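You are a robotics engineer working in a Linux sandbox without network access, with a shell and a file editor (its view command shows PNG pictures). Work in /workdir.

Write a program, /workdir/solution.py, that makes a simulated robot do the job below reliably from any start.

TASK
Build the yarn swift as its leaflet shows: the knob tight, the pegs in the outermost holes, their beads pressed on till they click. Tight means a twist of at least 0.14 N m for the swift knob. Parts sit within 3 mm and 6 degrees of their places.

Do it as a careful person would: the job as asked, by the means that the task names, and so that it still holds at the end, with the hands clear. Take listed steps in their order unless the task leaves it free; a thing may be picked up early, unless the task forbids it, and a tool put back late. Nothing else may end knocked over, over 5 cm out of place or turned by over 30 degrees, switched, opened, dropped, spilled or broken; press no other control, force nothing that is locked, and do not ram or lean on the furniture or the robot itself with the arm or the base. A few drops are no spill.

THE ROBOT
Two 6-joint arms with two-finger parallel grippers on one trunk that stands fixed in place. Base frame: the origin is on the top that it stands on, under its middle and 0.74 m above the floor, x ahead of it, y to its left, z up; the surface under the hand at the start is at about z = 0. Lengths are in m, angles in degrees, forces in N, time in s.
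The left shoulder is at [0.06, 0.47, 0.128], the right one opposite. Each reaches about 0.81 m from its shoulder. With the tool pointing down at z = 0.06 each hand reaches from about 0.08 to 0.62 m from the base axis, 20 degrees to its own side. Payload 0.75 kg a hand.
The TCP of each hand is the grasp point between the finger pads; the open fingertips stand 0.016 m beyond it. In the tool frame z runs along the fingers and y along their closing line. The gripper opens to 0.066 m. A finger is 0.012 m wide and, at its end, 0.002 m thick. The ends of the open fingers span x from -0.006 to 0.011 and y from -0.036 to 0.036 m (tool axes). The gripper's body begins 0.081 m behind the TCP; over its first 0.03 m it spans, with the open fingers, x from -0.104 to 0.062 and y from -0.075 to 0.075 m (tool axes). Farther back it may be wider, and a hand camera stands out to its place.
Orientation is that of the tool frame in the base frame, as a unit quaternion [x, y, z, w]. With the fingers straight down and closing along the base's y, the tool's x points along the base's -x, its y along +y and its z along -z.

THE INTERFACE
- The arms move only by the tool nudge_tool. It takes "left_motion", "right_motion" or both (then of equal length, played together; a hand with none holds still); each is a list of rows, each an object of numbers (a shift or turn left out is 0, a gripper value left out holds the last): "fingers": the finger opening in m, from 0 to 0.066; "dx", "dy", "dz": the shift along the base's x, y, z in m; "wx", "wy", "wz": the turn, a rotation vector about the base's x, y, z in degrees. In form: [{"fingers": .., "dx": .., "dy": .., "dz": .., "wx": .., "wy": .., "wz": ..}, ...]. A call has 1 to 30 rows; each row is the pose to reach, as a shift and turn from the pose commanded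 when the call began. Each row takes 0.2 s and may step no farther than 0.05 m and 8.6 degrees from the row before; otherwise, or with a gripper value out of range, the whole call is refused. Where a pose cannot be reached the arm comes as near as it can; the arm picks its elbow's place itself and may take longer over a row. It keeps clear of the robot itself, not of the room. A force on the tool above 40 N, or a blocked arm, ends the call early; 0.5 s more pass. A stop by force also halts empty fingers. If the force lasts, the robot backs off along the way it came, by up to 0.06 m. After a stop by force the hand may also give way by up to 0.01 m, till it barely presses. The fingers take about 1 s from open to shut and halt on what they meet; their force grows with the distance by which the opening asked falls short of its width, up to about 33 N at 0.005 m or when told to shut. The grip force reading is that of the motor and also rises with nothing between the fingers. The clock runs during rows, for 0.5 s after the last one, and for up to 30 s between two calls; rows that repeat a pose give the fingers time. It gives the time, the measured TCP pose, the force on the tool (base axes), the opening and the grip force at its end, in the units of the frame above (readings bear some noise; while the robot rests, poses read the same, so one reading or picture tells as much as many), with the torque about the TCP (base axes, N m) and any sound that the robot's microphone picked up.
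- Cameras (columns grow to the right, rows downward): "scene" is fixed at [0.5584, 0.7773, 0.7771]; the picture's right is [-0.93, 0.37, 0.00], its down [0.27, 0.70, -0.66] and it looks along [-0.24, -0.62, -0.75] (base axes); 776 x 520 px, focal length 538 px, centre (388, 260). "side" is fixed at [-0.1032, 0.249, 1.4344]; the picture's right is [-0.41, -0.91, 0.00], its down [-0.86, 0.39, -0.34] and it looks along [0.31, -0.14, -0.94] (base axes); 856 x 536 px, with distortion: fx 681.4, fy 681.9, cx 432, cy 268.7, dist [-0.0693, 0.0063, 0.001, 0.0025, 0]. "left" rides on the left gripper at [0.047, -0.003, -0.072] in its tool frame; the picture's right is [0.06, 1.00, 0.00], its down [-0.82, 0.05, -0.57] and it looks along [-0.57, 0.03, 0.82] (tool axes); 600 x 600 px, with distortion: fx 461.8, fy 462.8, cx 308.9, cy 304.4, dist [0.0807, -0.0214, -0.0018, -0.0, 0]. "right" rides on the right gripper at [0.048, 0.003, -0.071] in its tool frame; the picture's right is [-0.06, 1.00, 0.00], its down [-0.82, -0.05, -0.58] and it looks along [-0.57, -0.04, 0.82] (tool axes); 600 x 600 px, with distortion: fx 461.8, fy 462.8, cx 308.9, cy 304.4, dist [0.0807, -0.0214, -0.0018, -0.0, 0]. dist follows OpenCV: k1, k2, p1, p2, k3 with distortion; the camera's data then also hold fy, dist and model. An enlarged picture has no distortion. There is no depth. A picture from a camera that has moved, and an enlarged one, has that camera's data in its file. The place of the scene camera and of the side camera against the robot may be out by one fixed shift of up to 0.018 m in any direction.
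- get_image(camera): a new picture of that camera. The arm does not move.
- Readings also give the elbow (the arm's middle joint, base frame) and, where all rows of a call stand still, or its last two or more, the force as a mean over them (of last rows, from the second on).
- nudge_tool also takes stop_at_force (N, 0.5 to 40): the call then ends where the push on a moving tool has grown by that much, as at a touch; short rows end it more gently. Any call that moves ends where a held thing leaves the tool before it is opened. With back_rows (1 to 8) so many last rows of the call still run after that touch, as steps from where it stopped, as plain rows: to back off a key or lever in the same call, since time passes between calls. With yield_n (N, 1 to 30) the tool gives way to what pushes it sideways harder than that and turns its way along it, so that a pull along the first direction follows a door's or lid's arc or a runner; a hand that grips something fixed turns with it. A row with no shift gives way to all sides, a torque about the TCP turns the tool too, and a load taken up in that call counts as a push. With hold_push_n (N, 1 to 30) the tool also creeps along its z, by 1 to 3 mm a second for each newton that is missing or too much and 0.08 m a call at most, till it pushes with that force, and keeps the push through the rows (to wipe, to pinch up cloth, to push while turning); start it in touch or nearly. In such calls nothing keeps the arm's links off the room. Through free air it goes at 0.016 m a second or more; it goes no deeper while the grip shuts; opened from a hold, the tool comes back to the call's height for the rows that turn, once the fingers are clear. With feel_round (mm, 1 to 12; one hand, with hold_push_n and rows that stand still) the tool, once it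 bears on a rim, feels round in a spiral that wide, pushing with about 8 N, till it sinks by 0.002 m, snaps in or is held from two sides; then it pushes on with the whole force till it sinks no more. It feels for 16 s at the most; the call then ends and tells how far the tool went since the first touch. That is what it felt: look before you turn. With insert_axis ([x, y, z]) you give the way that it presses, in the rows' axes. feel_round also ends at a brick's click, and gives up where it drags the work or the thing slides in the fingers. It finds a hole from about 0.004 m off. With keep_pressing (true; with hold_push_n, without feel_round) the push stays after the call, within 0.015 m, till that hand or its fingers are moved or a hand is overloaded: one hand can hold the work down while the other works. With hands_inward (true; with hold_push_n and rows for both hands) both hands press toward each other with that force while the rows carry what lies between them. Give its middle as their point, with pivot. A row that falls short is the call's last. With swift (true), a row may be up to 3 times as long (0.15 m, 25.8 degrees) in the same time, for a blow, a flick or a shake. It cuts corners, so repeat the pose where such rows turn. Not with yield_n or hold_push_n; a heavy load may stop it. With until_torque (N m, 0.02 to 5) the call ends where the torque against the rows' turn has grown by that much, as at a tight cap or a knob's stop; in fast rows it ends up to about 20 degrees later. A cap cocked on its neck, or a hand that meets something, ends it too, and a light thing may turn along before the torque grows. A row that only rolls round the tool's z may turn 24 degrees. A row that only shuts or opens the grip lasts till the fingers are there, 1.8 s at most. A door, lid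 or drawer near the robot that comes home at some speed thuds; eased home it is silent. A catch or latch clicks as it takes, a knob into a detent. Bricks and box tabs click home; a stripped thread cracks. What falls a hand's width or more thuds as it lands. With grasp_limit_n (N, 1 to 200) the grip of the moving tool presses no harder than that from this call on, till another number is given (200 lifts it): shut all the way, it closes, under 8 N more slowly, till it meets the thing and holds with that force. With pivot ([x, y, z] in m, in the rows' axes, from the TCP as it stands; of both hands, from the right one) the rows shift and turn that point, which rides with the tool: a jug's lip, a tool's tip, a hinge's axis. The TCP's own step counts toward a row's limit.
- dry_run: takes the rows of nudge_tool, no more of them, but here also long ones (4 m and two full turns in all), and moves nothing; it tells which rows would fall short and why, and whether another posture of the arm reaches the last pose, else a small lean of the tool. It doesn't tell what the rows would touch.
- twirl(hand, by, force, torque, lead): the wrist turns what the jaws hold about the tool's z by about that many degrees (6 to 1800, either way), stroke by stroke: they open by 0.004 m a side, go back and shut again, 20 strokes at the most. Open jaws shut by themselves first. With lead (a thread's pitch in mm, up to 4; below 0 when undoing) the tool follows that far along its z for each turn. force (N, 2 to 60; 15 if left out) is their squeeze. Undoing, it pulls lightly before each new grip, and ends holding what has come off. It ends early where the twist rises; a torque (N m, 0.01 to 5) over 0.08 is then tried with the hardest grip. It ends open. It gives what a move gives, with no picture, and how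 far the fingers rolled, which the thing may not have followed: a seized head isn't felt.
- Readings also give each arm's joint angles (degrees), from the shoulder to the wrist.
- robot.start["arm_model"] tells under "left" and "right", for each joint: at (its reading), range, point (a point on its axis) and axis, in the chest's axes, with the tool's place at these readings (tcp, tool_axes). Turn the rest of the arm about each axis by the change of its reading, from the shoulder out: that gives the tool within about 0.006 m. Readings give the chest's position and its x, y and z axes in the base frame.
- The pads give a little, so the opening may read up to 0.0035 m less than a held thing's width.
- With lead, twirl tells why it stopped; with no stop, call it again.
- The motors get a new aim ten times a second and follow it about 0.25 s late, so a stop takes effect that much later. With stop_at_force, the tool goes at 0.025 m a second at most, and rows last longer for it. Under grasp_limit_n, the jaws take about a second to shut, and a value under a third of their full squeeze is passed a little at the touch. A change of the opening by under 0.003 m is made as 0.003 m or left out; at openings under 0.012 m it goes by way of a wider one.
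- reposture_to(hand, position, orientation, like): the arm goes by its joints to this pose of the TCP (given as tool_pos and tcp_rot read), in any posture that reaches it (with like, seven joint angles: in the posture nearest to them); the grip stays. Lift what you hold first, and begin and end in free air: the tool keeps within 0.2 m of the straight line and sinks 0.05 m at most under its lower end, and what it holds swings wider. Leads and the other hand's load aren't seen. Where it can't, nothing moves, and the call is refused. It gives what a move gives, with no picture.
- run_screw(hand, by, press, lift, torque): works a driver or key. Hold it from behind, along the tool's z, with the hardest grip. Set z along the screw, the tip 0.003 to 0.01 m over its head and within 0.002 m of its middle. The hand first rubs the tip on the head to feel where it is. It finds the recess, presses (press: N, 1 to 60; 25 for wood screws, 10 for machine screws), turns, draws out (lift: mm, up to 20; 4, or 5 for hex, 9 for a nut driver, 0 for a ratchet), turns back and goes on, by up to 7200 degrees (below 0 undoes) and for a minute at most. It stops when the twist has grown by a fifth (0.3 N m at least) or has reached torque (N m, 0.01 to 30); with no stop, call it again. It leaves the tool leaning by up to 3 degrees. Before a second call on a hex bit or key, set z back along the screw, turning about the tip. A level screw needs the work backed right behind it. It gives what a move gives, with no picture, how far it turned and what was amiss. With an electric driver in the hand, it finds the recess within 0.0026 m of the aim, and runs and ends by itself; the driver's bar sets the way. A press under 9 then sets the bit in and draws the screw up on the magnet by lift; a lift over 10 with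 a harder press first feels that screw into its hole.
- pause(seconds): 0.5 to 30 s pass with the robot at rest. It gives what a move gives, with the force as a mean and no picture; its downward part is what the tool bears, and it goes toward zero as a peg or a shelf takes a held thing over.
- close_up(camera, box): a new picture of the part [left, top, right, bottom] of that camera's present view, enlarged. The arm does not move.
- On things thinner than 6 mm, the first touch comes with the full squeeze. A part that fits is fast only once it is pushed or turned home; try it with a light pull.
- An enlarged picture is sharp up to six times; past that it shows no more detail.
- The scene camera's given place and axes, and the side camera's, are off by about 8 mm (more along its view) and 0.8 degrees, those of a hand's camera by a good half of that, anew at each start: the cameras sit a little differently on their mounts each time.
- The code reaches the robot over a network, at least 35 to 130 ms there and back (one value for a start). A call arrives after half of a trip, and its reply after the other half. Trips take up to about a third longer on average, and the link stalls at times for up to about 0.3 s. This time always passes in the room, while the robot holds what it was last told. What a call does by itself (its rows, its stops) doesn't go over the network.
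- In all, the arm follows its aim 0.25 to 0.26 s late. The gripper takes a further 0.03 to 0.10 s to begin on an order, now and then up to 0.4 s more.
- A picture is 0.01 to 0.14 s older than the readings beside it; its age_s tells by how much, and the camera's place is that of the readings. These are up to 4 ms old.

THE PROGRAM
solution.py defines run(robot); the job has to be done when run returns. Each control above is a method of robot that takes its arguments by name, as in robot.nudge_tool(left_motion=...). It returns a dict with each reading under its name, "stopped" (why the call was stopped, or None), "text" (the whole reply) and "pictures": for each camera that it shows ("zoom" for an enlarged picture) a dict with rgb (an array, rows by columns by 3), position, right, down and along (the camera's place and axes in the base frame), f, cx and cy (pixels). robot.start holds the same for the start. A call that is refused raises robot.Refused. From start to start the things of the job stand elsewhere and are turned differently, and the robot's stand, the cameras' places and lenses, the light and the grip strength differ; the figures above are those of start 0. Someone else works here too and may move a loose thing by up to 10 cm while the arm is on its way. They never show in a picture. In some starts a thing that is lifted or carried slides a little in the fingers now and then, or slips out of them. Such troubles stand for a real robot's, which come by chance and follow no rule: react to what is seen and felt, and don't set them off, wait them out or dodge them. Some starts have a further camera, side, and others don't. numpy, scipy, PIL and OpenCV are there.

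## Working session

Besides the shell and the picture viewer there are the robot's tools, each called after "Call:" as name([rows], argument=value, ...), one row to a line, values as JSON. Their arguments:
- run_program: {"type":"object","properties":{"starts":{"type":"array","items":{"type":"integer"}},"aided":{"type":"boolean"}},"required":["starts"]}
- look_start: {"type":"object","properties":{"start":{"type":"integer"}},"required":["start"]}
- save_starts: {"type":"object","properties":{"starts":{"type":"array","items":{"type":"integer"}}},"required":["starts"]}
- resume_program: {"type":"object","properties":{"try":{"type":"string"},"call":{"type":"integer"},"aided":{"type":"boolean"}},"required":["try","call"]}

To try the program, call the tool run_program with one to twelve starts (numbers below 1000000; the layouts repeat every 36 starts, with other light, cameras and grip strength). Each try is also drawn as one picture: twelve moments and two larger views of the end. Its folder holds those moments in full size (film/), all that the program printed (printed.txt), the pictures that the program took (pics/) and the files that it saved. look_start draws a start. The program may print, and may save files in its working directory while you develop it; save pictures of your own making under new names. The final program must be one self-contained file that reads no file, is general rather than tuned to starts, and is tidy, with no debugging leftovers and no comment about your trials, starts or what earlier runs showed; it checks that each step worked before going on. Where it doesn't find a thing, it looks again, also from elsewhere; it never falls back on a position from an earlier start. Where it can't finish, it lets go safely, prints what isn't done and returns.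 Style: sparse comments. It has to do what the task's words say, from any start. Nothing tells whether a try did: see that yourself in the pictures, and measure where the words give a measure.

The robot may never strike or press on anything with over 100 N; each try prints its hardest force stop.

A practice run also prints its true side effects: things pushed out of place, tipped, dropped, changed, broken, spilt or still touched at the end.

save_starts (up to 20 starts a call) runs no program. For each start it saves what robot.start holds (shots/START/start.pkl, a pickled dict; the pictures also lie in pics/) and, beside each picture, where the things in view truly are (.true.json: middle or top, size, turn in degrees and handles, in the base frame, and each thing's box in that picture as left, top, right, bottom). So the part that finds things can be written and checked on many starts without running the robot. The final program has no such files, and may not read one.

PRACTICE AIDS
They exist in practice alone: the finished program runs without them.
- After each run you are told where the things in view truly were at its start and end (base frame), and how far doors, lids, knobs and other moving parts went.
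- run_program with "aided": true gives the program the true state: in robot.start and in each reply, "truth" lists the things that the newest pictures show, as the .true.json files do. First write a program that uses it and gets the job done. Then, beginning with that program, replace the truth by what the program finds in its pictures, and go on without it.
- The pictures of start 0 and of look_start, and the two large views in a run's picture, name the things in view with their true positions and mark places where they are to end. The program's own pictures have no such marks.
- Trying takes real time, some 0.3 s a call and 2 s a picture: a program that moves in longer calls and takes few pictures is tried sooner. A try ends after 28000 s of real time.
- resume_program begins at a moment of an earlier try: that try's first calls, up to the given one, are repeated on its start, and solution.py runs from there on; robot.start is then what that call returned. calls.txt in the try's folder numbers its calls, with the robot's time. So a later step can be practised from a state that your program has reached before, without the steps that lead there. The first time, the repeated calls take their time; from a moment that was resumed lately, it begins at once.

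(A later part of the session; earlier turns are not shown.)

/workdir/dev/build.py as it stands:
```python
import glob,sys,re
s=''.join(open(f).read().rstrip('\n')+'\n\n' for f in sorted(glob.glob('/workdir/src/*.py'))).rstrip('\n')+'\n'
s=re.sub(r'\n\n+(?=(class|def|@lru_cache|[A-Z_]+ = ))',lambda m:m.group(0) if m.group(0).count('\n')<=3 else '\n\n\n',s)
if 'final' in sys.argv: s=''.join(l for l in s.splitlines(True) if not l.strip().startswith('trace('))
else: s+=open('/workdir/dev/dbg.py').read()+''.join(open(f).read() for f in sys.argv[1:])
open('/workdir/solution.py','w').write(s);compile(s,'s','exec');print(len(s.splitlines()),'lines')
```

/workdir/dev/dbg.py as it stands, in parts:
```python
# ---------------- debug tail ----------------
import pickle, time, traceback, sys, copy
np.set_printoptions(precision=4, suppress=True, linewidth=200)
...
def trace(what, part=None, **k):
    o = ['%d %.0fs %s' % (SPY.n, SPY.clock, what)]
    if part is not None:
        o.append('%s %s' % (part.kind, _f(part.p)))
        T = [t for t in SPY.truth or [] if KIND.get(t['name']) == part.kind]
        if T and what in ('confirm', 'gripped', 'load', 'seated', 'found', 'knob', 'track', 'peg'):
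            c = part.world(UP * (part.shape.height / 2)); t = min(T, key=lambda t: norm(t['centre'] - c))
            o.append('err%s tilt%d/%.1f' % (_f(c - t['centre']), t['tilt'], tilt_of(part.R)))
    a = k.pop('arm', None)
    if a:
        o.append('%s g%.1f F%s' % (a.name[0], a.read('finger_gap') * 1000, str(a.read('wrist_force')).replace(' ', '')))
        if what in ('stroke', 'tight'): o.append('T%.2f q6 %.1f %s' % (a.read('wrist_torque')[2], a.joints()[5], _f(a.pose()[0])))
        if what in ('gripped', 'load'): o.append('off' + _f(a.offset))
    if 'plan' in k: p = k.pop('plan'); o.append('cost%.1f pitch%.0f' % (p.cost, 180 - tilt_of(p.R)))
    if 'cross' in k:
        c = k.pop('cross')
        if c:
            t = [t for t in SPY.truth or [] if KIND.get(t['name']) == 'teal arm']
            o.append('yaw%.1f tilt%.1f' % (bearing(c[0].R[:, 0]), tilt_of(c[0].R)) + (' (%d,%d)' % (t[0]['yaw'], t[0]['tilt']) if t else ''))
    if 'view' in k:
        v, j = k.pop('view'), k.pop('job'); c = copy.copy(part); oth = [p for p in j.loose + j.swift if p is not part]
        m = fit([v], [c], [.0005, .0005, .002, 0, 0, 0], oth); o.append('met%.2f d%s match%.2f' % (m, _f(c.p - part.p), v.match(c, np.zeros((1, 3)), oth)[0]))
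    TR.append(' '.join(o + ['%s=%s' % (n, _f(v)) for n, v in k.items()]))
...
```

```bash
cd /workdir && cat src/e_plan.py; sed -n 1,300p src/f_job.py
```

```text
Placing = namedtuple('Placing', 'cost p R')
Plan = namedtuple('Plan', 'cost arm p R offset')
NOWHERE = Placing(np.inf, None, None)
ANY_TURN, RISES = range(0, 360, 15), (0, .02, .045)


def opening_for(part):
    return min(part.hold.width + .022, OPEN)


class Scene:
    """What stands where, and how the arms get at it."""
    POLE = np.vstack([ball_ring(.03 * UP, .032, .02), ball_line(.06 * UP, .1 * UP, .037, 3),
                      ball_line(.12 * UP, [-.06, 0, .5], .03, 14)])

    def __init__(self, arms):
        self.arms, self.loose, self.swift = arms, [], []
        self.table, self.fixed, self.helper = None, self.POLE, None

    def other(self, arm):
        return self.arms[1 - self.arms.index(arm)]

    def obstacles(self, arm=None, without=()):
        """Balls around all things, and around the other arm if one is named."""
        held = [a.load for a in self.arms]
        balls = [part.balls() for part in self.loose + self.swift if part not in without and part not in held]
        return np.vstack([self.fixed, *balls, *([self.other(arm).balls()] if arm else [])])

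    def upward(self, arm, q, height):
        p, R = arm.pose(q)
        if height < p[2] + .002:
            return [q]
        inward = unit((arm.shoulder - p) * FLAT)
        tops = p * FLAT + height * UP + np.arange(0, .15, .006)[:, None] * inward
        return arm.line(q, next((top for top in tops if arm.solve(top, R)[2] > arm.LOW[2] + 3), tops[0]))

    def route(self, arm, start, goal, gap):
        """The lowest clear way up, across and down, or None."""
        balls, loaded = self.obstacles(arm), arm.load is not None

        def room(q):
            return min(arm.clearance(q, g, balls, loaded) for g in {gap, arm.gap()})

        def lowest(q):
            return arm.point(arm.offset if loaded else .016 * UP, q)[2]

        for margin in .022, .012:
            for height in np.arange(min(arm.pose(start)[0][2], arm.pose(goal)[0][2]), .37, .015):
                up, down = self.upward(arm, start, height), self.upward(arm, goal, height)
                across = np.linspace(up[-1], down[-1], int(abs(up[-1] - down[-1]).max() / 2.5) + 2)
                if (all(arm.slack(q) > -2 and lowest(q) > .03 and room(q) > margin for q in across) and
                        all(min(map(room, leg)) > min(room(leg[0]) - .002, .003) for leg in (up, down))):
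                    return [leg for leg in (up, list(across), down[::-1]) if len(leg) > 1]
        return None

    def rest_pose(self, arm):
        return arm.solve(arm.shoulder * FLAT + .2 * heading(10 * arm.side) + .3 * UP, tool_axes(10 * arm.side))

    def rests(self, arm):
        return norm(arm.pose()[0] - arm.pose(self.rest_pose(arm))[0]) < .04

    def travel(self, arm, goal, fingers=None):
        other = self.other(arm)
        if other is not self.helper and other.load is None and not self.rests(other):
            self.park(other)
        self.drive(arm, goal, fingers)

    def park(self, arm):
        self.drive(arm, self.rest_pose(arm))

    def drive(self, arm, goal, fingers=None):
        if arm.name in arm.link.adrift:
            arm.sync()
        gap, start = arm.gap() if fingers is None else fingers, arm.joints()
        legs = self.route(arm, start, goal, gap)
        for via in [] if legs else [self.rest_pose(arm) + np.eye(6)[5] * roll for roll in (0, 90, -90)]:
            halves = self.route(arm, start, via, gap), self.route(arm, via, goal, gap)
            if all(halves):
                legs = halves[0] + halves[1]
                break
        if not legs:
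            raise Failed(f'no clear way for the {arm.name} arm')
        arm.follow(legs, fingers=fingers)

    def placing(self, arm, X, offset, R, gap, balls, turns=ANY_TURN, rises=RISES, roll=0):
        """The best of these turns about the vertical for a hand whose point at offset is to be at X."""
        best = NOWHERE
        for angle in turns:
            S = rot_z(angle) @ R
            way = [arm.solve(X - S @ offset + rise * UP, S) for rise in rises]
            slack = min(map(arm.slack, way))
            if slack <= 0:
                continue
            cost = 4 / (slack + 2) + ((way[0][5] - roll) / 130) ** 2 + abs(way[0][3]) / 40
            if cost < best.cost:
                room = min(arm.clearance(q, gap, balls) for q in way)
                cost += (.01 / room) ** 2 if room > .001 else np.inf
                best = min(best, Placing(cost, X - S @ offset, S), key=lambda placing: placing.cost)
        return best

    def plan(self, part, balls, target=None, arms=None, rises=RISES):
        """The best arm and grip to take a part from among the balls and bring it to a target, or None."""
        plans, there = [], self.obstacles(without=[part, *self.swift])
        for arm in arms or self.arms:
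            for pitch in (0,) if part.kind == 'knob' else (0, -10, -20, -30, -40, 15):
                cost = abs(pitch) / 12
                if any(plan.cost < cost for plan in plans):
                    continue
                R, touch = tool_axes(0, pitch), np.array([.002 * (part.kind != 'knob'), 0, part.hold.bite])
                tip = max(R[2] @ (touch - (x, 0, .016)) for x in (-.004, .008))
                offset = touch - R[2] * max(part.hold.height, tip + .0015)
                turns = bearing(part.R[:, 0]) + np.array([0, 180]) if part.is_bar else ANY_TURN
                pick = self.placing(arm, part.p, offset, R, opening_for(part), balls, turns)
                if pick is not NOWHERE and target is not None:
                    cost += self.placing(arm, target, offset, R, opening_for(part), there, rises=rises).cost
                plans.append(Plan(cost + pick.cost, arm, pick.p, pick.R, offset))
        return min((plan for plan in plans if plan.cost < np.inf), key=lambda plan: plan.cost, default=None)

    def viewpoint(self, arm, X, aside=0, pitch=0, distance=.26):
        """Joints from which the camera sees X, about as far away and aside from the arm's plane as asked."""
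        balls, sight = self.obstacles(), rot_y(-20) @ UP
        choices = [(abs(a - aside) / 30 + abs(b - pitch) / 15 + abs(d - distance) / .06, a, b, d)
                   for a in range(-150, 151, 15) for b in range(-40, 21, 10) for d in np.arange(.14, .43, .04)]
        for _, a, b, d in sorted(choices):
            R = tool_axes(bearing(X - arm.shoulder) + a * arm.side, b)
            p = X - R @ (arm.mount[0] + d * sight)
            q = arm.solve(p, R)
            if arm.slack(q) > 3 and (p[2] > .06 and arm.clearance(q, OPEN, balls) > .025 if self.table else
                                     p[2] > .19 and .08 < p[0] < .46):
                return q
        raise Failed('no place to look from')

SPINDLE_TOP, SPINDLE_STEP = .1177, .106
SWEEP, GRIP_ON_ARM, PLAY = .165, .06, np.radians(2.7)
# How far above their seats some parts are let go.
LET_GO = {'column': .013, 'orange arm': .0105, 'knob': .0076}


class Job(Scene):
    # Bearing from the shoulder, distance, height and pitch of the hand for the views over the table.
    OVERVIEWS = (10, .16, .3, 0), (68, .16, .3, 0), (86, .28, .3, -8), (55, .27, .32, -15), (22, .3, .3, -8)
    FOOT_VIEWS = (-60, -10, .3), (0, -35, .36), (60, -20, .26), (110, 10, .3), (0, 5, .26)

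    def __init__(self, robot):
        self.link = Link(robot)
        super().__init__([Arm(self.link, 'right'), Arm(self.link, 'left')])
        self.foot, self.pegs, self.beads = None, {}, {}

    def find(self, kind, parts=None):
        return [part for part in (self.loose if parts is None else parts) if part.kind == kind]

    def cross(self):
        return [part for part in self.swift if part.is_bar or part.kind in ('peg', 'bead')]

    def look(self, arm):
        other = self.other(arm)
        p, R = other.pose()
        screens = [np.array(np.meshgrid(*zip(*box))).reshape(3, -1).T @ R.T + p for box in zip(*hand_boxes(other.gap()))]
        arm.carry()
        return View(arm, self.link.call('get_image', camera=arm.name)['pictures'][arm.name], screens)

    def look_at(self, arm, X, *wishes):
        self.travel(arm, self.viewpoint(arm, X, *wishes), OPEN)
        return self.look(arm)

    def overviews(self, arm):
        views = []
        for angle, distance, height, pitch in self.OVERVIEWS:
            p = arm.shoulder * FLAT + distance * heading(angle * arm.side) + height * UP
            self.travel(arm, arm.solve(p, tool_axes(angle * arm.side, pitch)), OPEN)
            views.append(self.look(arm))
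        return views

    def survey(self):
        """Calibrates both arms on the foot, then maps the table and finds the parts."""
        views, sightings, waiting = [], [], []
        for arm in self.arms:
            views += self.overviews(arm)
            sightings += [(view, spot_foot(view)) for view in views[-len(self.OVERVIEWS):]]
            waiting.append(arm)
            while waiting and any(foot for _, foot in sightings):
                arm = waiting.pop()
                for wishes in self.FOOT_VIEWS:
                    middle = np.median([foot.p for _, foot in sightings if foot], axis=0) * FLAT
                    views.append(self.look_at(arm, middle, *wishes))
                    sightings.append((views[-1], spot_foot(views[-1])))
        if waiting:
            raise Failed('the foot was not found')
        self.foot = calibrate_roughly(self.arms, [(view, foot) for view, foot in sightings if foot])
        calibrate(self.arms, views, [self.foot], (5, 3, 2))
        self.table = Table(views)
        self.swift, self.loose = [self.foot], detect(views, KIT, self.table, [self.foot])
        calibrate(self.arms, views, self.swift + self.loose, (4, 3, 2, 2))
        self.fixed = np.vstack([self.POLE, self.table.balls(self.swift + self.loose)])
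        for arm in self.arms:
            arm.table_colour = np.median([view.table for view in views if view.arm is arm], axis=0)

    def confirm(self, view, part):
        """Whether the view shows the part about where it was; updates its place."""
        others, was = self.loose + self.swift, (part.p, part.R)
        if part.kind == 'peg':
            score = fit([view], [part], [.002, .002, 0, 0, 0, 0], others, reaches=(9, 6, 4, 3, 2)) - .2
        else:
            relocate([view], [part], .009, others)
            score = merit([view], part, others)
        trace('confirm', part, score=score)
        if score < .3:
            part.p, part.R = was
        return score >= .3

    def search(self, part):
        """Finds a part that is not where it was, looking from farther and farther off."""
        arms = [arm for arm in self.arms if arm is not self.helper and arm.load is None]
        arms.sort(key=lambda arm: norm(arm.shoulder - part.p))
        known, views = [other for other in self.loose + self.swift if other is not part], []
        for aside in 0, 60, -60, None, None:
            if aside is None:
                views += self.overviews(arms.pop(0)) if arms else []
            else:
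                views.append(self.look_at(arms[0], part.p * FLAT, aside, 0, .36))
            for found in detect(views, {part.kind: 1}, self.table, known):
                if found.score > .4:
                    part.p, part.R = found.p, found.R
                    trace('found', part, score=found.score)
                    return
        raise Failed(f'the {part.kind} was not found')

    def pick(self, part, make_plan):
        """Takes a part from the table, as planned anew whenever it turns out to lie elsewhere."""
        for _ in range(5):
            plan, planned = make_plan(), (part.p, part.R)
            if not plan:
                raise Failed(f'the {part.kind} is out of reach')
            arm = plan.arm
            self.travel(arm, arm.solve(plan.p + .045 * UP, plan.R), opening_for(part))
            if not self.confirm(self.look(arm), part):
                self.search(part)
            elif norm(part.p - planned[0]) < .005:
                break
        else:
            raise Failed(f'the {part.kind} keeps moving')
        R = part.R @ planned[1].T @ plan.R
        arm.move(part.p + .004 * UP - R @ plan.offset, R)
        arm.settle(plan.offset, part.p, .001)
        trace('over', part, arm=arm, miss=arm.point(plan.offset) - part.p, plan=plan)
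        if not -.006 < arm.grip(0) - part.hold.width < .002:
            raise Failed(f'the {part.kind} was not gripped')
        arm.take(part)
        if part is not self.foot:
            self.check_load(self.look(arm))
        return arm

    def check_load(self, view):
        """Measures how the load lies in the fingers now."""
        arm, part = view.arm, view.arm.load
        if not arm.holds():
            raise Failed(f'the {part.kind} has slipped out')
        met = fit_load(view, part)
        arm.take(part)
        trace('load', part, arm=arm, met=met)
        if met < .7 * part.shape.plain:
            raise Failed(f'the {part.kind} is not seen in the fingers')

    def release(self, arm, rise):
        part = arm.load
        arm.grip(min(part.hold.width + .014, OPEN))
        arm.load = None
        arm.rise(rise)

    def upright(self, arm, axis=UP):
        """Tool axes, near the present ones, that set the load along an axis."""
        R = arm.pose()[1]
        return align(R @ arm.load_axes[:, 2], axis) @ R

    def put_down(self, arm, spot):
        part = arm.load
        placing = self.placing(arm, spot, arm.offset, self.upright(arm), opening_for(part), self.obstacles(arm))
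        if placing is NOWHERE:
            raise Failed(f'no room to put the {part.kind} down')
        self.travel(arm, arm.solve(placing.p + .03 * UP, placing.R))
        self.check_load(self.look(arm))
        R = self.upright(arm)
        arm.move(spot + .003 * UP - R @ arm.offset, R)
        arm.settle(arm.offset, spot - .001 * UP, .003)
        arm.carry()
        part.p, part.R = part.p * FLAT, rot_z(bearing(part.R[:, 0]))
        self.release(arm, .045)
        if not self.confirm(self.look(arm), part):
            self.search(part)

    def choose_site(self):
        """Where the foot should stand: in reach of both hands, with room for the cross to turn."""
        start, sites = self.foot.p, self.foot.p + grid(.26, .01)
        small = [part for part in self.loose if not part.is_bar and part.kind != 'peg']
        first_peg = min(self.find('peg'), key=lambda peg: norm(peg.p - start * FLAT), default=None)
        balls = self.obstacles(without=[first_peg, *small, *self.swift])
        balls = balls[norm(balls[:, :2] - start[:2]) < .5]
        low, high = balls[balls[:, 2] < .03], balls[abs(balls[:, 2] - .1) < .025 + balls[:, 3]]

        def way(X):
            return segment_distance(X * FLAT, start, sites[:, None])

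        sliding = (way(low[:, :3]) - low[:, 3]).min(1) - .065
        turning = (cdist(sites[:, :2], high[:, :2]) - high[:, 3]).min(1) - SWEEP
        reach = {arm: norm((sites - arm.shoulder) * FLAT) for arm in self.arms}
        bars = np.mean([part.p for part in self.loose if part.is_bar], axis=0)
        helper = min(self.arms, key=lambda arm: norm(arm.shoulder - bars))
        cost = (2 * norm(sites - start) + .3 * (norm(sites - start) > 0)
                + 1000 * np.maximum(min(sliding[len(sites) // 2], .012) - sliding, 0)
                + 300 * np.maximum(.014 - turning, 0) + 15 * np.maximum(.04 - turning, 0)
                + 200 * np.maximum(reach[helper] - .535, 0) + 200 * np.maximum(reach[self.other(helper)] - .61, 0)
                + 10 * np.maximum(np.maximum(*reach.values()) - .52, 0) + .5 * (np.maximum(*reach.values()) > .54)
                + .3 * (way(np.array([part.p for part in small])) < .095).sum(1))
        return sites[cost.argmin()]

    def builders(self, part, site):
        """The arms that may mount a part; pegs and beads need the other one to steady the cross."""
        near = [arm for arm in self.arms if norm((arm.shoulder - site) * FLAT) < .552]
        return near if part.kind == 'knob' else self.arms if part.kind in SEATS else [self.other(arm) for arm in near]

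    def plan_mount(self, part, site, balls):
        if part.kind not in SEATS:
            return self.plan(part, balls, None, self.builders(part, site))
        return self.plan(part, balls, site + SPINDLE_TOP * UP, self.builders(part, site), (0, .022, SEATS[part.kind] - SPINDLE_TOP))

    def handy(self, part, site, stand_in=None):
        """Whether a part is out of the foot's way and can be taken when its turn comes."""
        if norm(site - self.foot.p) > .005 and segment_distance(part.p, self.foot.p, site) < .075 + part.shape.radius:
            return False
        levels = {'column': [], 'ring': [], 'bead': np.arange(.09, .19, .016)}.get(part.kind, [.09])
        if len(levels) and norm(part.p - site) < SWEEP:
            return False
        gone = [other for other in self.loose if list(KIT).index(other.kind) < list(KIT).index(part.kind)]
        balls = np.vstack([self.obstacles(without=[part, stand_in, *gone, *self.swift]), Part('foot', site).balls(),
                           *[ball_ring(site + z * UP, SWEEP - .005, .012) for z in levels]])
        plan = self.plan_mount(part, site, balls)
        return plan is not None and plan.cost < (4 if stand_in else 9)

    def free_spots(self, part, site):
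        """Bare places on the table, off the foot's way, with the roomy ones near the part first."""
        cells = self.table.cells[::4, ::4].reshape(-1, 3)
        cells = cells[self.table.at(self.table.room, cells) > .07]
        balls = self.obstacles(without=[part])
        balls = balls[balls[:, 2] < .1]
        room = (cdist(cells[:, :2], balls[:, :2]) - balls[:, 3]).min(1)
        reach = np.min([abs(norm((cells - arm.shoulder) * FLAT) - .35) for arm in self.builders(part, site)], axis=0)
        cost = norm(cells - part.p) + 3 * np.maximum(reach - .12, 0) + 6 * np.maximum(.07 - room, 0)
        free = (room > .04) & (segment_distance(cells, self.foot.p, site) > .11)
        return cells[free][np.argsort(cost[free])]

    def spot_for(self, part, site, arms):
        """A handy spot to which one of these arms can bring a part, or else one where the other hand can take over."""
        def within(arms, spot):
            return any(norm((spot - arm.shoulder) * FLAT) < (.55 if part.kind == 'knob' else .66) for arm in arms)

        def can_bring(spot):
            return arms[0].load is part or self.plan(part, balls, spot, arms)

        balls = self.obstacles(without=[part])
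        spots = [spot for spot in self.free_spots(part, site) if within(arms, spot)]
        outer = [spot for spot in spots if norm(spot - site) > SWEEP + .06 and within(self.builders(part, site), spot)]
        for spot in outer[:40]:
            if self.handy(Part(part.kind, spot, rot_z(bearing(part.R[:, 0]))), site, part) and can_bring(spot):
                return spot
        taker = [self.other(arms[0])]
        for spot in [spot for spot in spots if len(arms) == 1 and within(taker, spot)][:40]:
            if can_bring(spot) and self.plan(Part(part.kind, spot), balls, None, taker):
                return spot
        raise Failed(f'no spot for the {part.kind}')

    def clear_away(self, part, site):
        def plan(target, arms):
            return self.plan(part, self.obstacles(without=[part]), target, arms)

        reaching = [arm for arm in self.arms if plan(None, [arm])]
        if not reaching:
            raise Failed(f'the {part.kind} is out of reach')
        spot = self.spot_for(part, site, reaching)
        trace('away', part, spot=spot)
        arm = self.pick(part, lambda: plan(spot, self.arms))
        arm.rise(.02)
        self.put_down(arm, spot)

    def slide_foot(self, site):
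        foot, was = self.foot, self.foot.p.copy()
        arm = self.pick(foot, lambda: self.plan(foot, self.obstacles(without=[foot]), site, rises=(0, .04, .09)))
        if norm(foot.p - was) < .01:
            p, R = arm.pose()
            for _ in range(3):
                miss = (site - arm.point(arm.offset)) * FLAT
                if norm(miss) > .004:
                    p = p + miss
                    arm.move(p, R, .008)
            arm.relax()
            arm.carry()
            foot.p, foot.R = foot.p * FLAT, np.eye(3)
        self.release(arm, .095)
        if not self.confirm(self.look_at(arm, foot.p), foot):
            self.search(foot)

    def make_room(self):
        """Clears the place where the swift is to stand, and slides the foot there."""
        site = self.choose_site()
        for _ in range(14):
            trace('site', self.foot, site=site)
            movable = [part for part in self.loose if not part.is_bar and part.kind != 'peg']
            awkward = next((part for part in movable if not self.handy(part, site)), None)
            if awkward:
                self.clear_away(awkward, site)
            elif norm(site - self.foot.p) > .005:
                self.slide_foot(site)
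                site = self.choose_site()
                site = site if norm(site - self.foot.p) > .015 else self.foot.p
            else:
                return

    def hub(self):
        return self.foot.p + (SEATS['teal arm'] + Bar.height / 2) * UP

    def cross_yaw(self):
        return bearing(self.find('teal arm', self.swift)[0].R[:, 0])

    def spin(self, parts, angle):
        for part in parts:
            part.shift(self.hub(), np.r_[0, 0, 0, 0, 0, angle])

    def track(self, view, shift=0, swing=0):
        """Updates where the swift stands and how its cross is turned and tipped; tells how well it fits."""
        cross, others = self.cross(), self.loose + self.swift
        post = [part for part in self.swift if part not in cross]
        if shift:
```

```bash
cd /workdir && sed -n 300,660p src/f_job.py
```

```text
        if shift:
            relocate([view], post, shift, others)
        met = fit([view], post, [.0015, .0015, 0, 0, 0, 0], others)
        if cross:
            bars = [part for part in cross if part.is_bar]
            back = self.hub() - bars[0].world(Bar.height / 2 * UP)
            for part in cross:
                part.p = part.p + back
            angles, scores = np.arange(-swing, swing + .1, 1.5), []
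            for angle in angles:
                self.spin(bars, angle)
                scores.append(sum(view.match(bar, np.zeros((1, 3)))[0] for bar in bars) - abs(angle) / 1000)
                self.spin(bars, -angle)
            self.spin(cross, angles[np.argmax(scores)])
            met = fit([view], cross, [.0005, .0005, .0004, 1.5, 1.5, 2], others, self.hub(), reaches=(12, 8, 5, 3, 2))
        trace('track', self.foot, met=met, cross=cross)
        return met

    def sight(self, arm, seat):
        """Measures the load and the swift in one picture; returns the place where the load belongs."""
        view = self.look(arm)
        self.check_load(view)
        if self.track(view, 0, 3) < .5 and self.track(view, .012, 12) < .5:
            raise Failed('the swift is not where it was')
        return seat(view)

    def insert(self, arm, seat, depth, short, tries):
        """Feels the load into a mouth that lies depth above its seat, then slides it to that short of the seat."""
        load = arm.load
        for _ in range(4):
            place = self.sight(arm, seat)
            if load.kind != 'peg' and (arm.slid() > .012 or tilt_of(load.R) > 14):
                break
            X, R = place.world(depth * UP), self.upright(arm, place.R[:, 2])
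            if load.kind == 'orange arm':
                R = rot_z(wrap(bearing(place.R[:, 0]) - bearing(R @ arm.load_axes[:, 0]), 180)) @ R
            arm.move(X + .006 * UP - R @ arm.offset, R, .007)
            arm.settle(arm.offset, X + .004 * UP, .0006, .002)
            trace('aim', load, arm=arm, miss=arm.point(arm.offset) - X, X=X)
            if arm.rub(arm.offset, X, tries):
                trace('in', load, arm=arm, miss=arm.point(arm.offset) - X)
                self.lower(arm, place.world(short * UP), R, tries)
                place = self.sight(arm, seat)
                miss = place.local(load.p) - short * UP
                trace('down', load, miss=miss)
                if max(norm(miss[:2]), miss[2]) < .0035:
                    return place
            trace('missed', load, arm=arm, miss=arm.point(arm.offset) - X)
            arm.move(X + .022 * UP - R @ arm.offset, R, .007)
        raise Failed(f'the {load.kind} would not go on')

    def lower(self, arm, X, R, tries):
        """Slides the engaged load down to X, working it free where it catches."""
        caught = 0
        while arm.point(arm.offset)[2] > X[2] + .0025 and caught < tries // 2:
            P = arm.point(arm.offset)
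            z = max(X[2] - .003, P[2] - (.035 if P[2] < SPINDLE_STEP - .004 else .016))
            arm.move(X * FLAT + z * UP - R @ arm.offset, R, .008)
            P = arm.point(arm.offset)
            trace('lower', arm.load, arm=arm, miss=P - X)
            if P[2] < max(z + .005, X[2] + .0025):
                continue
            caught += 1
            arm.relax()
            if arm.load.kind == 'orange arm' and caught % 2 == 0:
                arm.press(.006)
                for angle in 3, -6, 9, -6:
                    arm.roll(angle, 2)
            else:
                arm.rub(arm.offset, X * FLAT + P[2] * UP, 4)

    def shows(self, view, part):
        """Whether the view shows a part of the swift in its place."""
        guess, others = copy(part), [other for other in self.loose + self.swift if other is not part]
        lean = 1.5 * (part.kind == 'peg')
        met = fit([view], [guess], [.001, .001, .001, lean, lean, part.is_bar], others, reaches=(10, 7, 4, 2.5, 2))
        trace('seated', guess, met=met, d=guess.p - part.p)
        return met > part.shape.plain and abs(guess.p - part.p)[2] < .0035

    def leave(self, arm, place, rise):
        """Lets go of the load, and counts it as mounted if it is then seen in its place."""
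        part = arm.load
        arm.relax()
        self.release(arm, rise)
        part.p, part.R = place.p, place.R
        self.loose.remove(part)
        self.swift.append(part)
        view = self.look(arm)
        self.track(view, .006, 6)
        if not self.shows(view, part):
            self.swift.remove(part)
            self.loose.append(part)
            raise Failed(f'the {part.kind} is not in its place')

    def bar_yaws(self, bar):
        """Directions in which to lay a bar on the spindle."""
        if bar.kind == 'orange arm':
            return self.cross_yaw() + np.array([90, 270])
        high, second = self.obstacles(without=self.swift), self.find('orange arm')[0].balls()
        high = high[abs(high[:, 2] - .09) < .01 + high[:, 3]]

        def room(balls, yaw):
            half = SWEEP * heading(yaw)
            return max((segment_distance(balls[:, :3] * FLAT, self.foot.p - half, self.foot.p + half) - balls[:, 3]).min() - .014, .001)

        best = min(range(0, 180, 5), key=lambda yaw: 1 / min(room(high, yaw), room(high, yaw + 90)) + 1 / room(second, yaw))
        return best + np.array([0, 180])

    def stack(self, kind):
        """Puts a part over the spindle."""
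        part = self.find(kind)[0]
        arm = self.pick(part, lambda: self.plan_mount(part, self.foot.p, self.obstacles(without=[part])))
        arm.rise(.02)
        R = self.upright(arm)
        turns = self.bar_yaws(part) - bearing(R @ arm.load_axes[:, 0]) if part.is_bar else ANY_TURN
        yaw = 0

        def seat(_):
            return Part(kind, self.foot.p + SEATS[kind] * UP, rot_z(self.cross_yaw() + 90 if kind == 'orange arm' else yaw))

        placing = self.placing(arm, self.foot.p + SPINDLE_TOP * UP, arm.offset, R, opening_for(part), self.obstacles(arm, self.swift),
                               turns, (0, .022, SEATS[kind] - SPINDLE_TOP), -160 * (kind == 'knob'))
        if placing is NOWHERE:
            raise Failed(f'no room to mount the {kind}')
        self.travel(arm, arm.solve(placing.p + .022 * UP, placing.R))
        yaw = bearing(placing.R @ arm.load_axes[:, 0])
        depth = SPINDLE_TOP - SEATS[kind] - Bar.height / 2 * (kind == 'orange arm')
        place = self.insert(arm, seat, depth, LET_GO.get(kind, 0), 8)
        if kind == 'knob':
            self.start_thread(arm)
            place.p = place.p + .006 * UP
        self.leave(arm, place, max(.135 - arm.pose()[0][2], 0) + .025)

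    def start_thread(self, arm):
        """Gives the knob its first turn, and tries it with a light pull."""
        arm.press(.004)
        if arm.roll(162 - arm.command[5], 14, until_torque=.12):
            raise Failed('the knob is cocked')
        arm.relax()
        height = arm.pose()[0][2]
        arm.press(-.007)
        trace('pull', arm.load, arm=arm, rose=arm.pose()[0] - height * UP)
        if arm.pose()[0][2] > height + .0035:
            raise Failed('the knob has not taken the thread')

    def screw(self):
        """Turns the knob home, stroke by stroke."""
        knob = self.find('knob', self.swift)[0]
        arm = min(self.arms, key=lambda arm: norm(arm.pose()[0] - knob.p) if norm(arm.pose()[0] - knob.p) < .1
                  else norm(arm.shoulder - knob.p))
        offset, idle = UP * (knob.hold.height + knob.hold.bite), []
        q = arm.solve(knob.p + offset + .02 * UP, tool_axes(bearing(knob.p - arm.shoulder)))
        self.travel(arm, np.r_[q[:5], -160], .05)
        for _ in range(12):
            view = self.look(arm)
            if self.track(view, .009, 6) < .5:
                raise Failed('the swift is not where it was')
            met = fit([view], [knob], [0, 0, .001, 0, 0, 0])
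            trace('knob', knob, met=met, arm=arm)
            R = align(arm.pose()[1][:, 2], -UP) @ arm.pose()[1]
            arm.move(knob.p + offset, R)
            arm.settle(offset, knob.p, .0006, .002)
            if abs(arm.grip(0) - knob.hold.width) > .005:
                raise Failed('the knob was not gripped')
            stopped = arm.roll(162 - arm.command[5], 14, until_torque=.12)
            trace('stroke', knob, arm=arm, stopped=stopped)
            if stopped:
                break
            idle.append(arm.read('wrist_torque')[2])
            knob.p = knob.p - .001 * UP
            arm.grip(.05)
            arm.roll(-160 - arm.command[5])
        else:
            raise Failed('the knob does not get tight')
        twist = 0
        for _ in range(6):
            if twist < .2:
                arm.roll(2, 1)
                twist = arm.read('wrist_torque')[2] - np.median(idle or [.15])
                trace('tight', knob, arm=arm)
        arm.relax()
        arm.grip(.05)
        arm.rise(.04)
        knob.p = self.foot.p + SEATS['knob'] * UP
        view = self.look(arm)
        self.track(view, .012, 12)
        if twist < .2 or not self.shows(view, knob):
            raise Failed('the knob is not tight')

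    def straddle(self, angle):
        """The pose of a hand over the arm of the cross that points that way."""
        return self.hub() + GRIP_ON_ARM * heading(angle) + .012 * UP, tool_axes(angle + 180)

    def steady(self, helper, ends):
        """Turns one of these ends of the cross to the other hand and holds it there; returns that end."""
        wanted = bearing(self.other(helper).shoulder - helper.shoulder)
        self.track(self.look_at(helper, self.hub(), 0, -10, .26), .009, 45)
        while True:
            def remaining(end):
                return ((wanted - self.cross_yaw() - 90 * end) * helper.side + 35) % 360 - 35

            end = min(ends, key=remaining)
            later = max(int((remaining(end) - 10) // 90), 0)
            grasped = 90 * (end + 2 + later * helper.side)
            p, R = self.straddle(self.cross_yaw() + grasped)
            self.travel(helper, helper.solve(p + .04 * UP, R), .044)
            self.track(self.look(helper), 0, 6)
            start = self.cross_yaw() + grasped
            angle = wrap(wanted + 180 - start)
            helper.move(*self.straddle(start))
            arc = [helper.solve(*self.straddle(a)) for a in start + np.linspace(0, angle, 20)]
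            helper.follow([[helper.joints(), *arc]], .008)
            self.spin(self.cross(), angle)
            if not later:
                break
            helper.rise(.04)
        self.helper = helper
        if abs(helper.grip(0) - Bar.width) > .004:
            raise Failed('the cross was not gripped')
        # Lifting this arm takes up the play, so that the far end does not give way.
        tipped = self.find('teal arm', self.swift)[0].R[:, 2] @ heading(wanted)
        height = helper.pose()[0][2] + GRIP_ON_ARM * (PLAY - tipped)
        for lift in np.arange(.003, .0091, .0015):
            if helper.pose()[0][2] < height - .0005:
                helper.press(-lift, 2)
        helper.relax()
        trace('lifted', arm=helper, short=height * UP - helper.pose()[0] * UP, tipped=np.degrees(tipped))
        self.track(self.look(helper), 0, 6)
        return end

    def let_go_of_cross(self):
        helper, self.helper = self.helper, None
        helper.relax()
        helper.grip(.044)
        helper.rise(.045)

    def hole(self, end):
        bar = self.find('orange arm' if end % 2 else 'teal arm', self.swift)[0]
        outward = np.sign(bar.R[:, 0] @ heading(self.cross_yaw() + 90 * end))
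        return Part('peg', bar.world(np.array([outward * Bar.HOLES[-1], 0, .0048])), bar.R)

    def bring_over(self, arm, place, depth):
        rim = [part for part in self.swift if part.is_bar or norm((part.p - place.p) * FLAT) < .02]
        placing = self.placing(arm, place.world(depth * UP), arm.offset, self.upright(arm, place.R[:, 2]), opening_for(place),
                               self.obstacles(arm, rim), rises=(0, .022, -depth))
        if placing is NOWHERE:
            raise Failed(f'no room to mount the {place.kind}')
        self.travel(arm, arm.solve(placing.p + .022 * UP, placing.R))

    def fetch(self, kind):
        """Takes the nearest part of a kind that can be taken, and waits with it out of the way."""
        def plan(part):
            return self.plan_mount(part, self.foot.p, self.obstacles(without=[part]))

        for arm in self.arms:
            if arm.load:
                self.park(arm)
                return arm, arm.load
        parts = sorted(self.find(kind), key=lambda part: norm(part.p - self.foot.p))
        part = next((part for part in parts if plan(part)), parts[0])
        arm = self.pick(part, lambda: plan(part))
        arm.rise(.025, .008)
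        self.park(arm)
        return arm, part

    def set_peg(self):
        arm, peg = self.fetch('peg')
        end = self.steady(self.other(arm), set(range(4)) - set(self.pegs))
        self.bring_over(arm, self.hole(end), .011)
        self.leave(arm, self.insert(arm, lambda _: self.hole(end), .011, 0, 3), .06)
        self.pegs[end] = peg
        self.let_go_of_cross()

    def set_bead(self):
        arm, bead = self.fetch('bead')
        end = self.steady(self.other(arm), set(self.pegs) - set(self.beads))
        peg = self.pegs[end]

        def seat(view):
            if view:
                met = fit([view], [peg], [.0004, .0004, .0003, 1.2, 1.2, 0], self.loose + self.swift)
                trace('peg', peg, met=met)
            return Part('bead', peg.world(.0805 * UP), peg.R)

        self.bring_over(arm, seat(None), .0085)
        self.link.sounds = ''
        place = self.insert(arm, seat, .0085, .002, 3)
        self.helper.press(.004)
        for depth in np.arange(.008, .04, .003):
            if 'snap' in self.link.sounds or arm.point(arm.offset)[2] < place.p[2] - .014:
                break
            arm.press(depth)
            trace('press', bead, arm=arm, miss=arm.point(arm.offset) - place.p, heard=self.link.sounds.strip(), Fh=self.helper.read('wrist_force'))
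        if 'snap' not in self.link.sounds:
            raise Failed('the bead did not click')
        self.leave(arm, place, .04)
        self.beads[end] = bead
        self.let_go_of_cross()

    def recover(self):
        """Brings the hands clear, finds the swift again and sets down what is held, apart from a peg."""
        for arm in sorted(self.arms, key=lambda arm: arm is self.helper):
            p = arm.pose()[0]
            arm.carry()
            arm.relax()
            if arm is self.helper:
                self.let_go_of_cross()
                continue
            if arm.load in self.swift or not arm.holds():
                arm.load = None
                arm.grip(min(arm.gap() + .014, OPEN))
            over_spindle = norm((p - self.foot.p) * FLAT) < .04
            arm.rise(max(.17 * over_spindle - p[2], .04 * (p[2] < .22)))
        self.find_swift()
        for arm in self.arms:
            if arm.holds() and arm.load.kind != 'peg':
                fit_load(self.look(arm), arm.load)
                arm.take(arm.load)
                self.put_down(arm, self.spot_for(arm.load, self.foot.p, [arm]))
            elif not arm.holds():
                arm.load = None

    def find_swift(self):
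        arm = min(self.arms, key=lambda arm: (arm.load is not None, norm(arm.shoulder - self.foot.p)))
        if self.other(arm).load:
            self.park(self.other(arm))
        if self.track(self.look_at(arm, self.hub(), 0, -10, .3), .02, 90) < .5:
            was = self.foot.p
            self.search(self.foot)
            for part in self.swift[1:]:
                part.p = part.p + self.foot.p - was
            self.track(self.look_at(arm, self.hub(), 0, -10, .3), .009, 90)

    def attempt(self, step, *arguments):
        for tries in range(6):
            try:
                if tries:
                    self.recover()
                return step(*arguments)
            except Failed as failure:
                trace('FAILED ' + str(failure)[:150])
                reason = failure
        raise reason

    def build(self):
        self.survey()
        self.attempt(self.make_room)
        for kind in SEATS:
            self.attempt(self.stack, kind)
        for step in [self.screw] + [self.set_peg] * 4 + [self.set_bead] * 4:
            self.attempt(step)
        for arm in self.arms:
            self.park(arm)


def run(robot):
    Job(robot).build()
```

```bash
cd /workdir && sed -i 's/^import pickle, time, traceback, sys, copy/import pickle, time, traceback, sys/; s/copy\.copy(part)/copy(part)/' dev/dbg.py && grep -n "copy" dev/*.py | head -20 && python3 dev/build.py
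```

```text
dev/c2.py:7:P0=[o.p.copy() for o in objs]
dev/c2.py:16:    nO=len(objs);base=[(v.p.copy(),v.R.copy()) for v in W];ob=[(o.p.copy(),o.R.copy()) for o in objs]
dev/c2.py:18:    fc=[(v.f.copy(),v.c.copy()) for v in W]
dev/core0.py:54:        d['qc']={a.h:a.qc.copy() for a in(s.L,s.R)}
dev/core0.py:80:            s.qc=q.copy();r=s.b.call('nudge_tool',tag,**{s.h+'_motion':rows},**kw)
dev/core0.py:100:            d=np.linalg.solve(J,e);qc=s.qc.copy()
dev/core0.py:110:        q=s.q;k=jac(s.h,q)[2,1];d=np.degrees(-dz/k);qc=s.qc.copy();qc[1]=q[1]+d+LAG[1]*np.sign(d)-s.sag(q)[1]
dev/core0.py:111:        n=max(2,int(abs(dz)/.004));q0=s.qc.copy();return s.play([q0+(qc-q0)*(i+1)/n for i in range(n)],**kw)
dev/core0.py:130:            d=s.lean(e,off);qc=s.qc.copy();qc[3:5]=(s.qc+d if free else q+d+LAG*np.clip(d/.15,-1,1))[3:5]
dev/core0.py:132:            q0=s.qc.copy();w=np.ones((6,6))*(np.arange(1,7)/6)[:,None]
dev/dbg.py:62:        v, j = k.pop('view'), k.pop('job'); c = copy(part); oth = [p for p in j.loose + j.swift if p is not part]
dev/e10.py:6:            n=int(np.ceil(abs(a)/step));q=A.qc.copy();return A.play([q+E6*a*(i+1)/n for i in range(n)],**kw)
dev/e11.py:6:            n=int(np.ceil(abs(a)/step));q=A.qc.copy();return A.play([q+E6*a*(i+1)/n for i in range(n)],**kw)
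dev/e3.py:13:        q0=ik(h,P,R);st={'qc':q0.copy()}
dev/e3.py:15:            b.call('nudge_tool',**{h+'_motion':rows(h,st['qc'],qs)});st['qc']=qs[-1].copy()
dev/e6lib.py:13:    A.go(G+[0,0,zg],Ro,step=.012);e=A.err.copy()
dev/g1.py:13:    R0=[v.R.copy() for v in views]
dev/g1.py:32:        im=v.rgb[:,:,::-1].copy()
dev/h1.py:2:import copy
dev/h1.py:8:    a=copy.copy(part);m=fit([view],[a],np.r_[.002,.001,.002,np.array([1,2,part.is_bar])*k],(),piv,R,(4,3,2,2));out.append((m,a))
1860 lines
```

Call:
run_program(starts=[1,3], aided=true)

```text
start 1: the program ran to its end; ended at 923 s after 639 calls; force stops 4, the hardest at 54 N; side effects: swift bead1 is still touched; picture: runs/031_start1/film.png
truly, at the start (base frame, m): swift foot middle [0.252, 0.006, 0.059], turned 89.0 degrees; turned column middle [0.406, -0.078, 0.025], turned -20.0 degrees; bearing ring middle [0.288, -0.284, 0.005], turned 8.0 degrees; brass collar middle [0.253, -0.229, 0.005], turned 179.0 degrees; teal swift arm middle [0.296, 0.134, 0.008], turned 180.0 degrees; orange swift arm middle [0.153, 0.296, 0.008], turned -20.0 degrees; swift peg middle [0.412, -0.211, 0.054], turned -90.0 degrees; swift peg middle [0.412, -0.261, 0.054], turned -90.0 degrees; swift peg middle [0.412, -0.311, 0.054], turned -90.0 degrees; swift peg middle [0.412, -0.361, 0.054], turned -90.0 degrees; swift knob middle [0.257, -0.133, 0.01], turned -53.0 degrees; peg bead middle [0.267, -0.345, 0.012], turned -6.0 degrees; peg bead middle [0.58, -0.272, 0.012], turned -42.0 degrees; peg bead middle [0.148, -0.345, 0.012], turned 131.0 degrees; peg bead middle [0.314, -0.221, 0.012], turned -97.0 degrees; black two-by-two sloped brick middle [0.348, 0.491, 0.012], turned 89.0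 degrees
truly, at the end (base frame, m): swift foot middle [0.249, 0.007, 0.059], turned 82.0 degrees; turned column middle [0.249, 0.007, 0.047], turned -6.0 degrees; bearing ring middle [0.249, 0.007, 0.077], turned -132.0 degrees; brass collar middle [0.249, 0.007, 0.102], turned -11.0 degrees; teal swift arm middle [0.249, 0.007, 0.089], turned -90.0 degrees; orange swift arm middle [0.249, 0.007, 0.089], turned -1.0 degrees; swift peg middle [0.25, 0.157, 0.13], turned 42.0 degrees; swift peg middle [0.099, 0.01, 0.131], turned 140.0 degrees; swift peg middle [0.248, -0.143, 0.131], turned -125.0 degrees; swift peg middle [0.399, 0.004, 0.131], turned 25.0 degrees; swift knob middle [0.249, 0.007, 0.117], turned 125.0 degrees; peg bead middle [0.25, 0.157, 0.179], turned -164.0 degrees; peg bead middle [0.28, -0.401, 0.034], turned -68.0 degrees; peg bead middle [0.099, 0.01, 0.179], turned 40.0 degrees; peg bead middle [0.399, 0.004, 0.179], turned -39.0 degrees; peg holder middle [0.409, -0.286, 0.01], turned -89.0 degrees
run run build attempt attempt recover put_down move follow run <run_path>.Failed: the right arm was stopped: stopped in row 3 (right hand): the force on the tool passed its limit at 51 N (the readings are from after the stop); the commanded pose is now the measur
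cpu 61 s, 639 calls, 14 mounted ['490 no clear way for the left arm', '537 no clear way for the left arm', '580 the bead did not click', '594 the right arm was stopped: stopped in row 3 ', '609 the right arm was stopped: stopped in row 3 ', '624 the right arm was stopped: stopped in row 3 ', '639 the right arm was stopped: stopped in row 3 ']

start 3: the program ran to its end; ended at 982 s after 651 calls; force stops 4, the hardest at 60 N; side effects: swift bead2 is still touched; picture: runs/031_start3/film.png
truly, at the start (base frame, m): swift foot middle [0.406, 0.052, 0.059], turned -163.0 degrees; turned column middle [0.263, -0.01, 0.025], turned -38.0 degrees; bearing ring middle [0.48, -0.274, 0.005], turned 49.0 degrees; brass collar middle [0.388, -0.086, 0.005], turned 141.0 degrees; teal swift arm middle [0.368, 0.174, 0.008], turned -3.0 degrees; orange swift arm middle [0.271, 0.347, 0.008], turned 1.0 degrees; swift peg middle [0.41, -0.175, 0.054], turned -90.0 degrees; swift peg middle [0.41, -0.225, 0.054], turned -90.0 degrees; swift peg middle [0.41, -0.275, 0.054], turned -90.0 degrees; swift peg middle [0.41, -0.325, 0.054], turned -90.0 degrees; swift knob middle [0.318, -0.482, 0.01], turned 179.0 degrees; peg bead middle [0.29, -0.317, 0.012], turned -125.0 degrees; peg bead middle [0.391, -0.387, 0.012], turned -29.0 degrees; peg bead middle [0.296, -0.088, 0.012], turned -75.0 degrees; peg bead middle [0.276, -0.221, 0.012], turned 133.0 degrees; white two-by-two brick middle [0.416, 0.455, 0.012], turned 87.0 degrees
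truly, at the end (base frame, m): swift foot middle [0.268, 0.009, 0.059], turned -120.0 degrees; turned column middle [0.268, 0.009, 0.047], turned -35.0 degrees; bearing ring middle [0.268, 0.009, 0.077], turned -107.0 degrees; brass collar middle [0.268, 0.009, 0.102], turned -35.0 degrees; teal swift arm middle [0.268, 0.009, 0.089], turned 90.0 degrees; orange swift arm middle [0.268, 0.009, 0.089], turned 0.0 degrees; swift peg middle [0.418, 0.009, 0.131], turned -43.0 degrees; swift peg middle [0.269, 0.159, 0.131], turned 46.0 degrees; swift peg middle [0.118, 0.009, 0.131], turned 155.0 degrees; swift peg middle [0.267, -0.141, 0.131], turned -72.0 degrees; swift knob middle [0.268, 0.009, 0.117], turned 28.0 degrees; peg bead middle [0.29, -0.317, 0.012], turned -125.0 degrees; peg bead middle [0.391, -0.387, 0.012], turned -29.0 degrees; peg bead middle [0.286, -0.539, 0.026], turned -175.0 degrees; peg bead middle [0.308, -0.441, 0.013], turned -140.0 degrees; yellow round brick middle [0.216, 0.503, 0.012], turned -86.0 degrees
run run build attempt attempt recover put_down move follow run <run_path>.Failed: the right arm was stopped: stopped in row 3 (right hand): the force on the tool passed its limit at 55 N (the readings are from after the stop); the commanded pose is now the measur
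cpu 60 s, 651 calls, 11 mounted ['510 the bead did not click', '524 the right arm was stopped: stopped in row 4 ', '539 the right arm was stopped: stopped in row 3 ', '622 the bead would not go on', '636 the right arm was stopped: stopped in row 4 ', '651 the right arm was stopped: stopped in row 3 ']
```

```bash
cd /workdir && sed -n '/^3[0-9][0-9] .*tight/,$p' runs/031_start1/trace.txt | cut -c1-230 | grep -v "^  \|^Trace\|^$" | head -150
```

```text
(no output)
```

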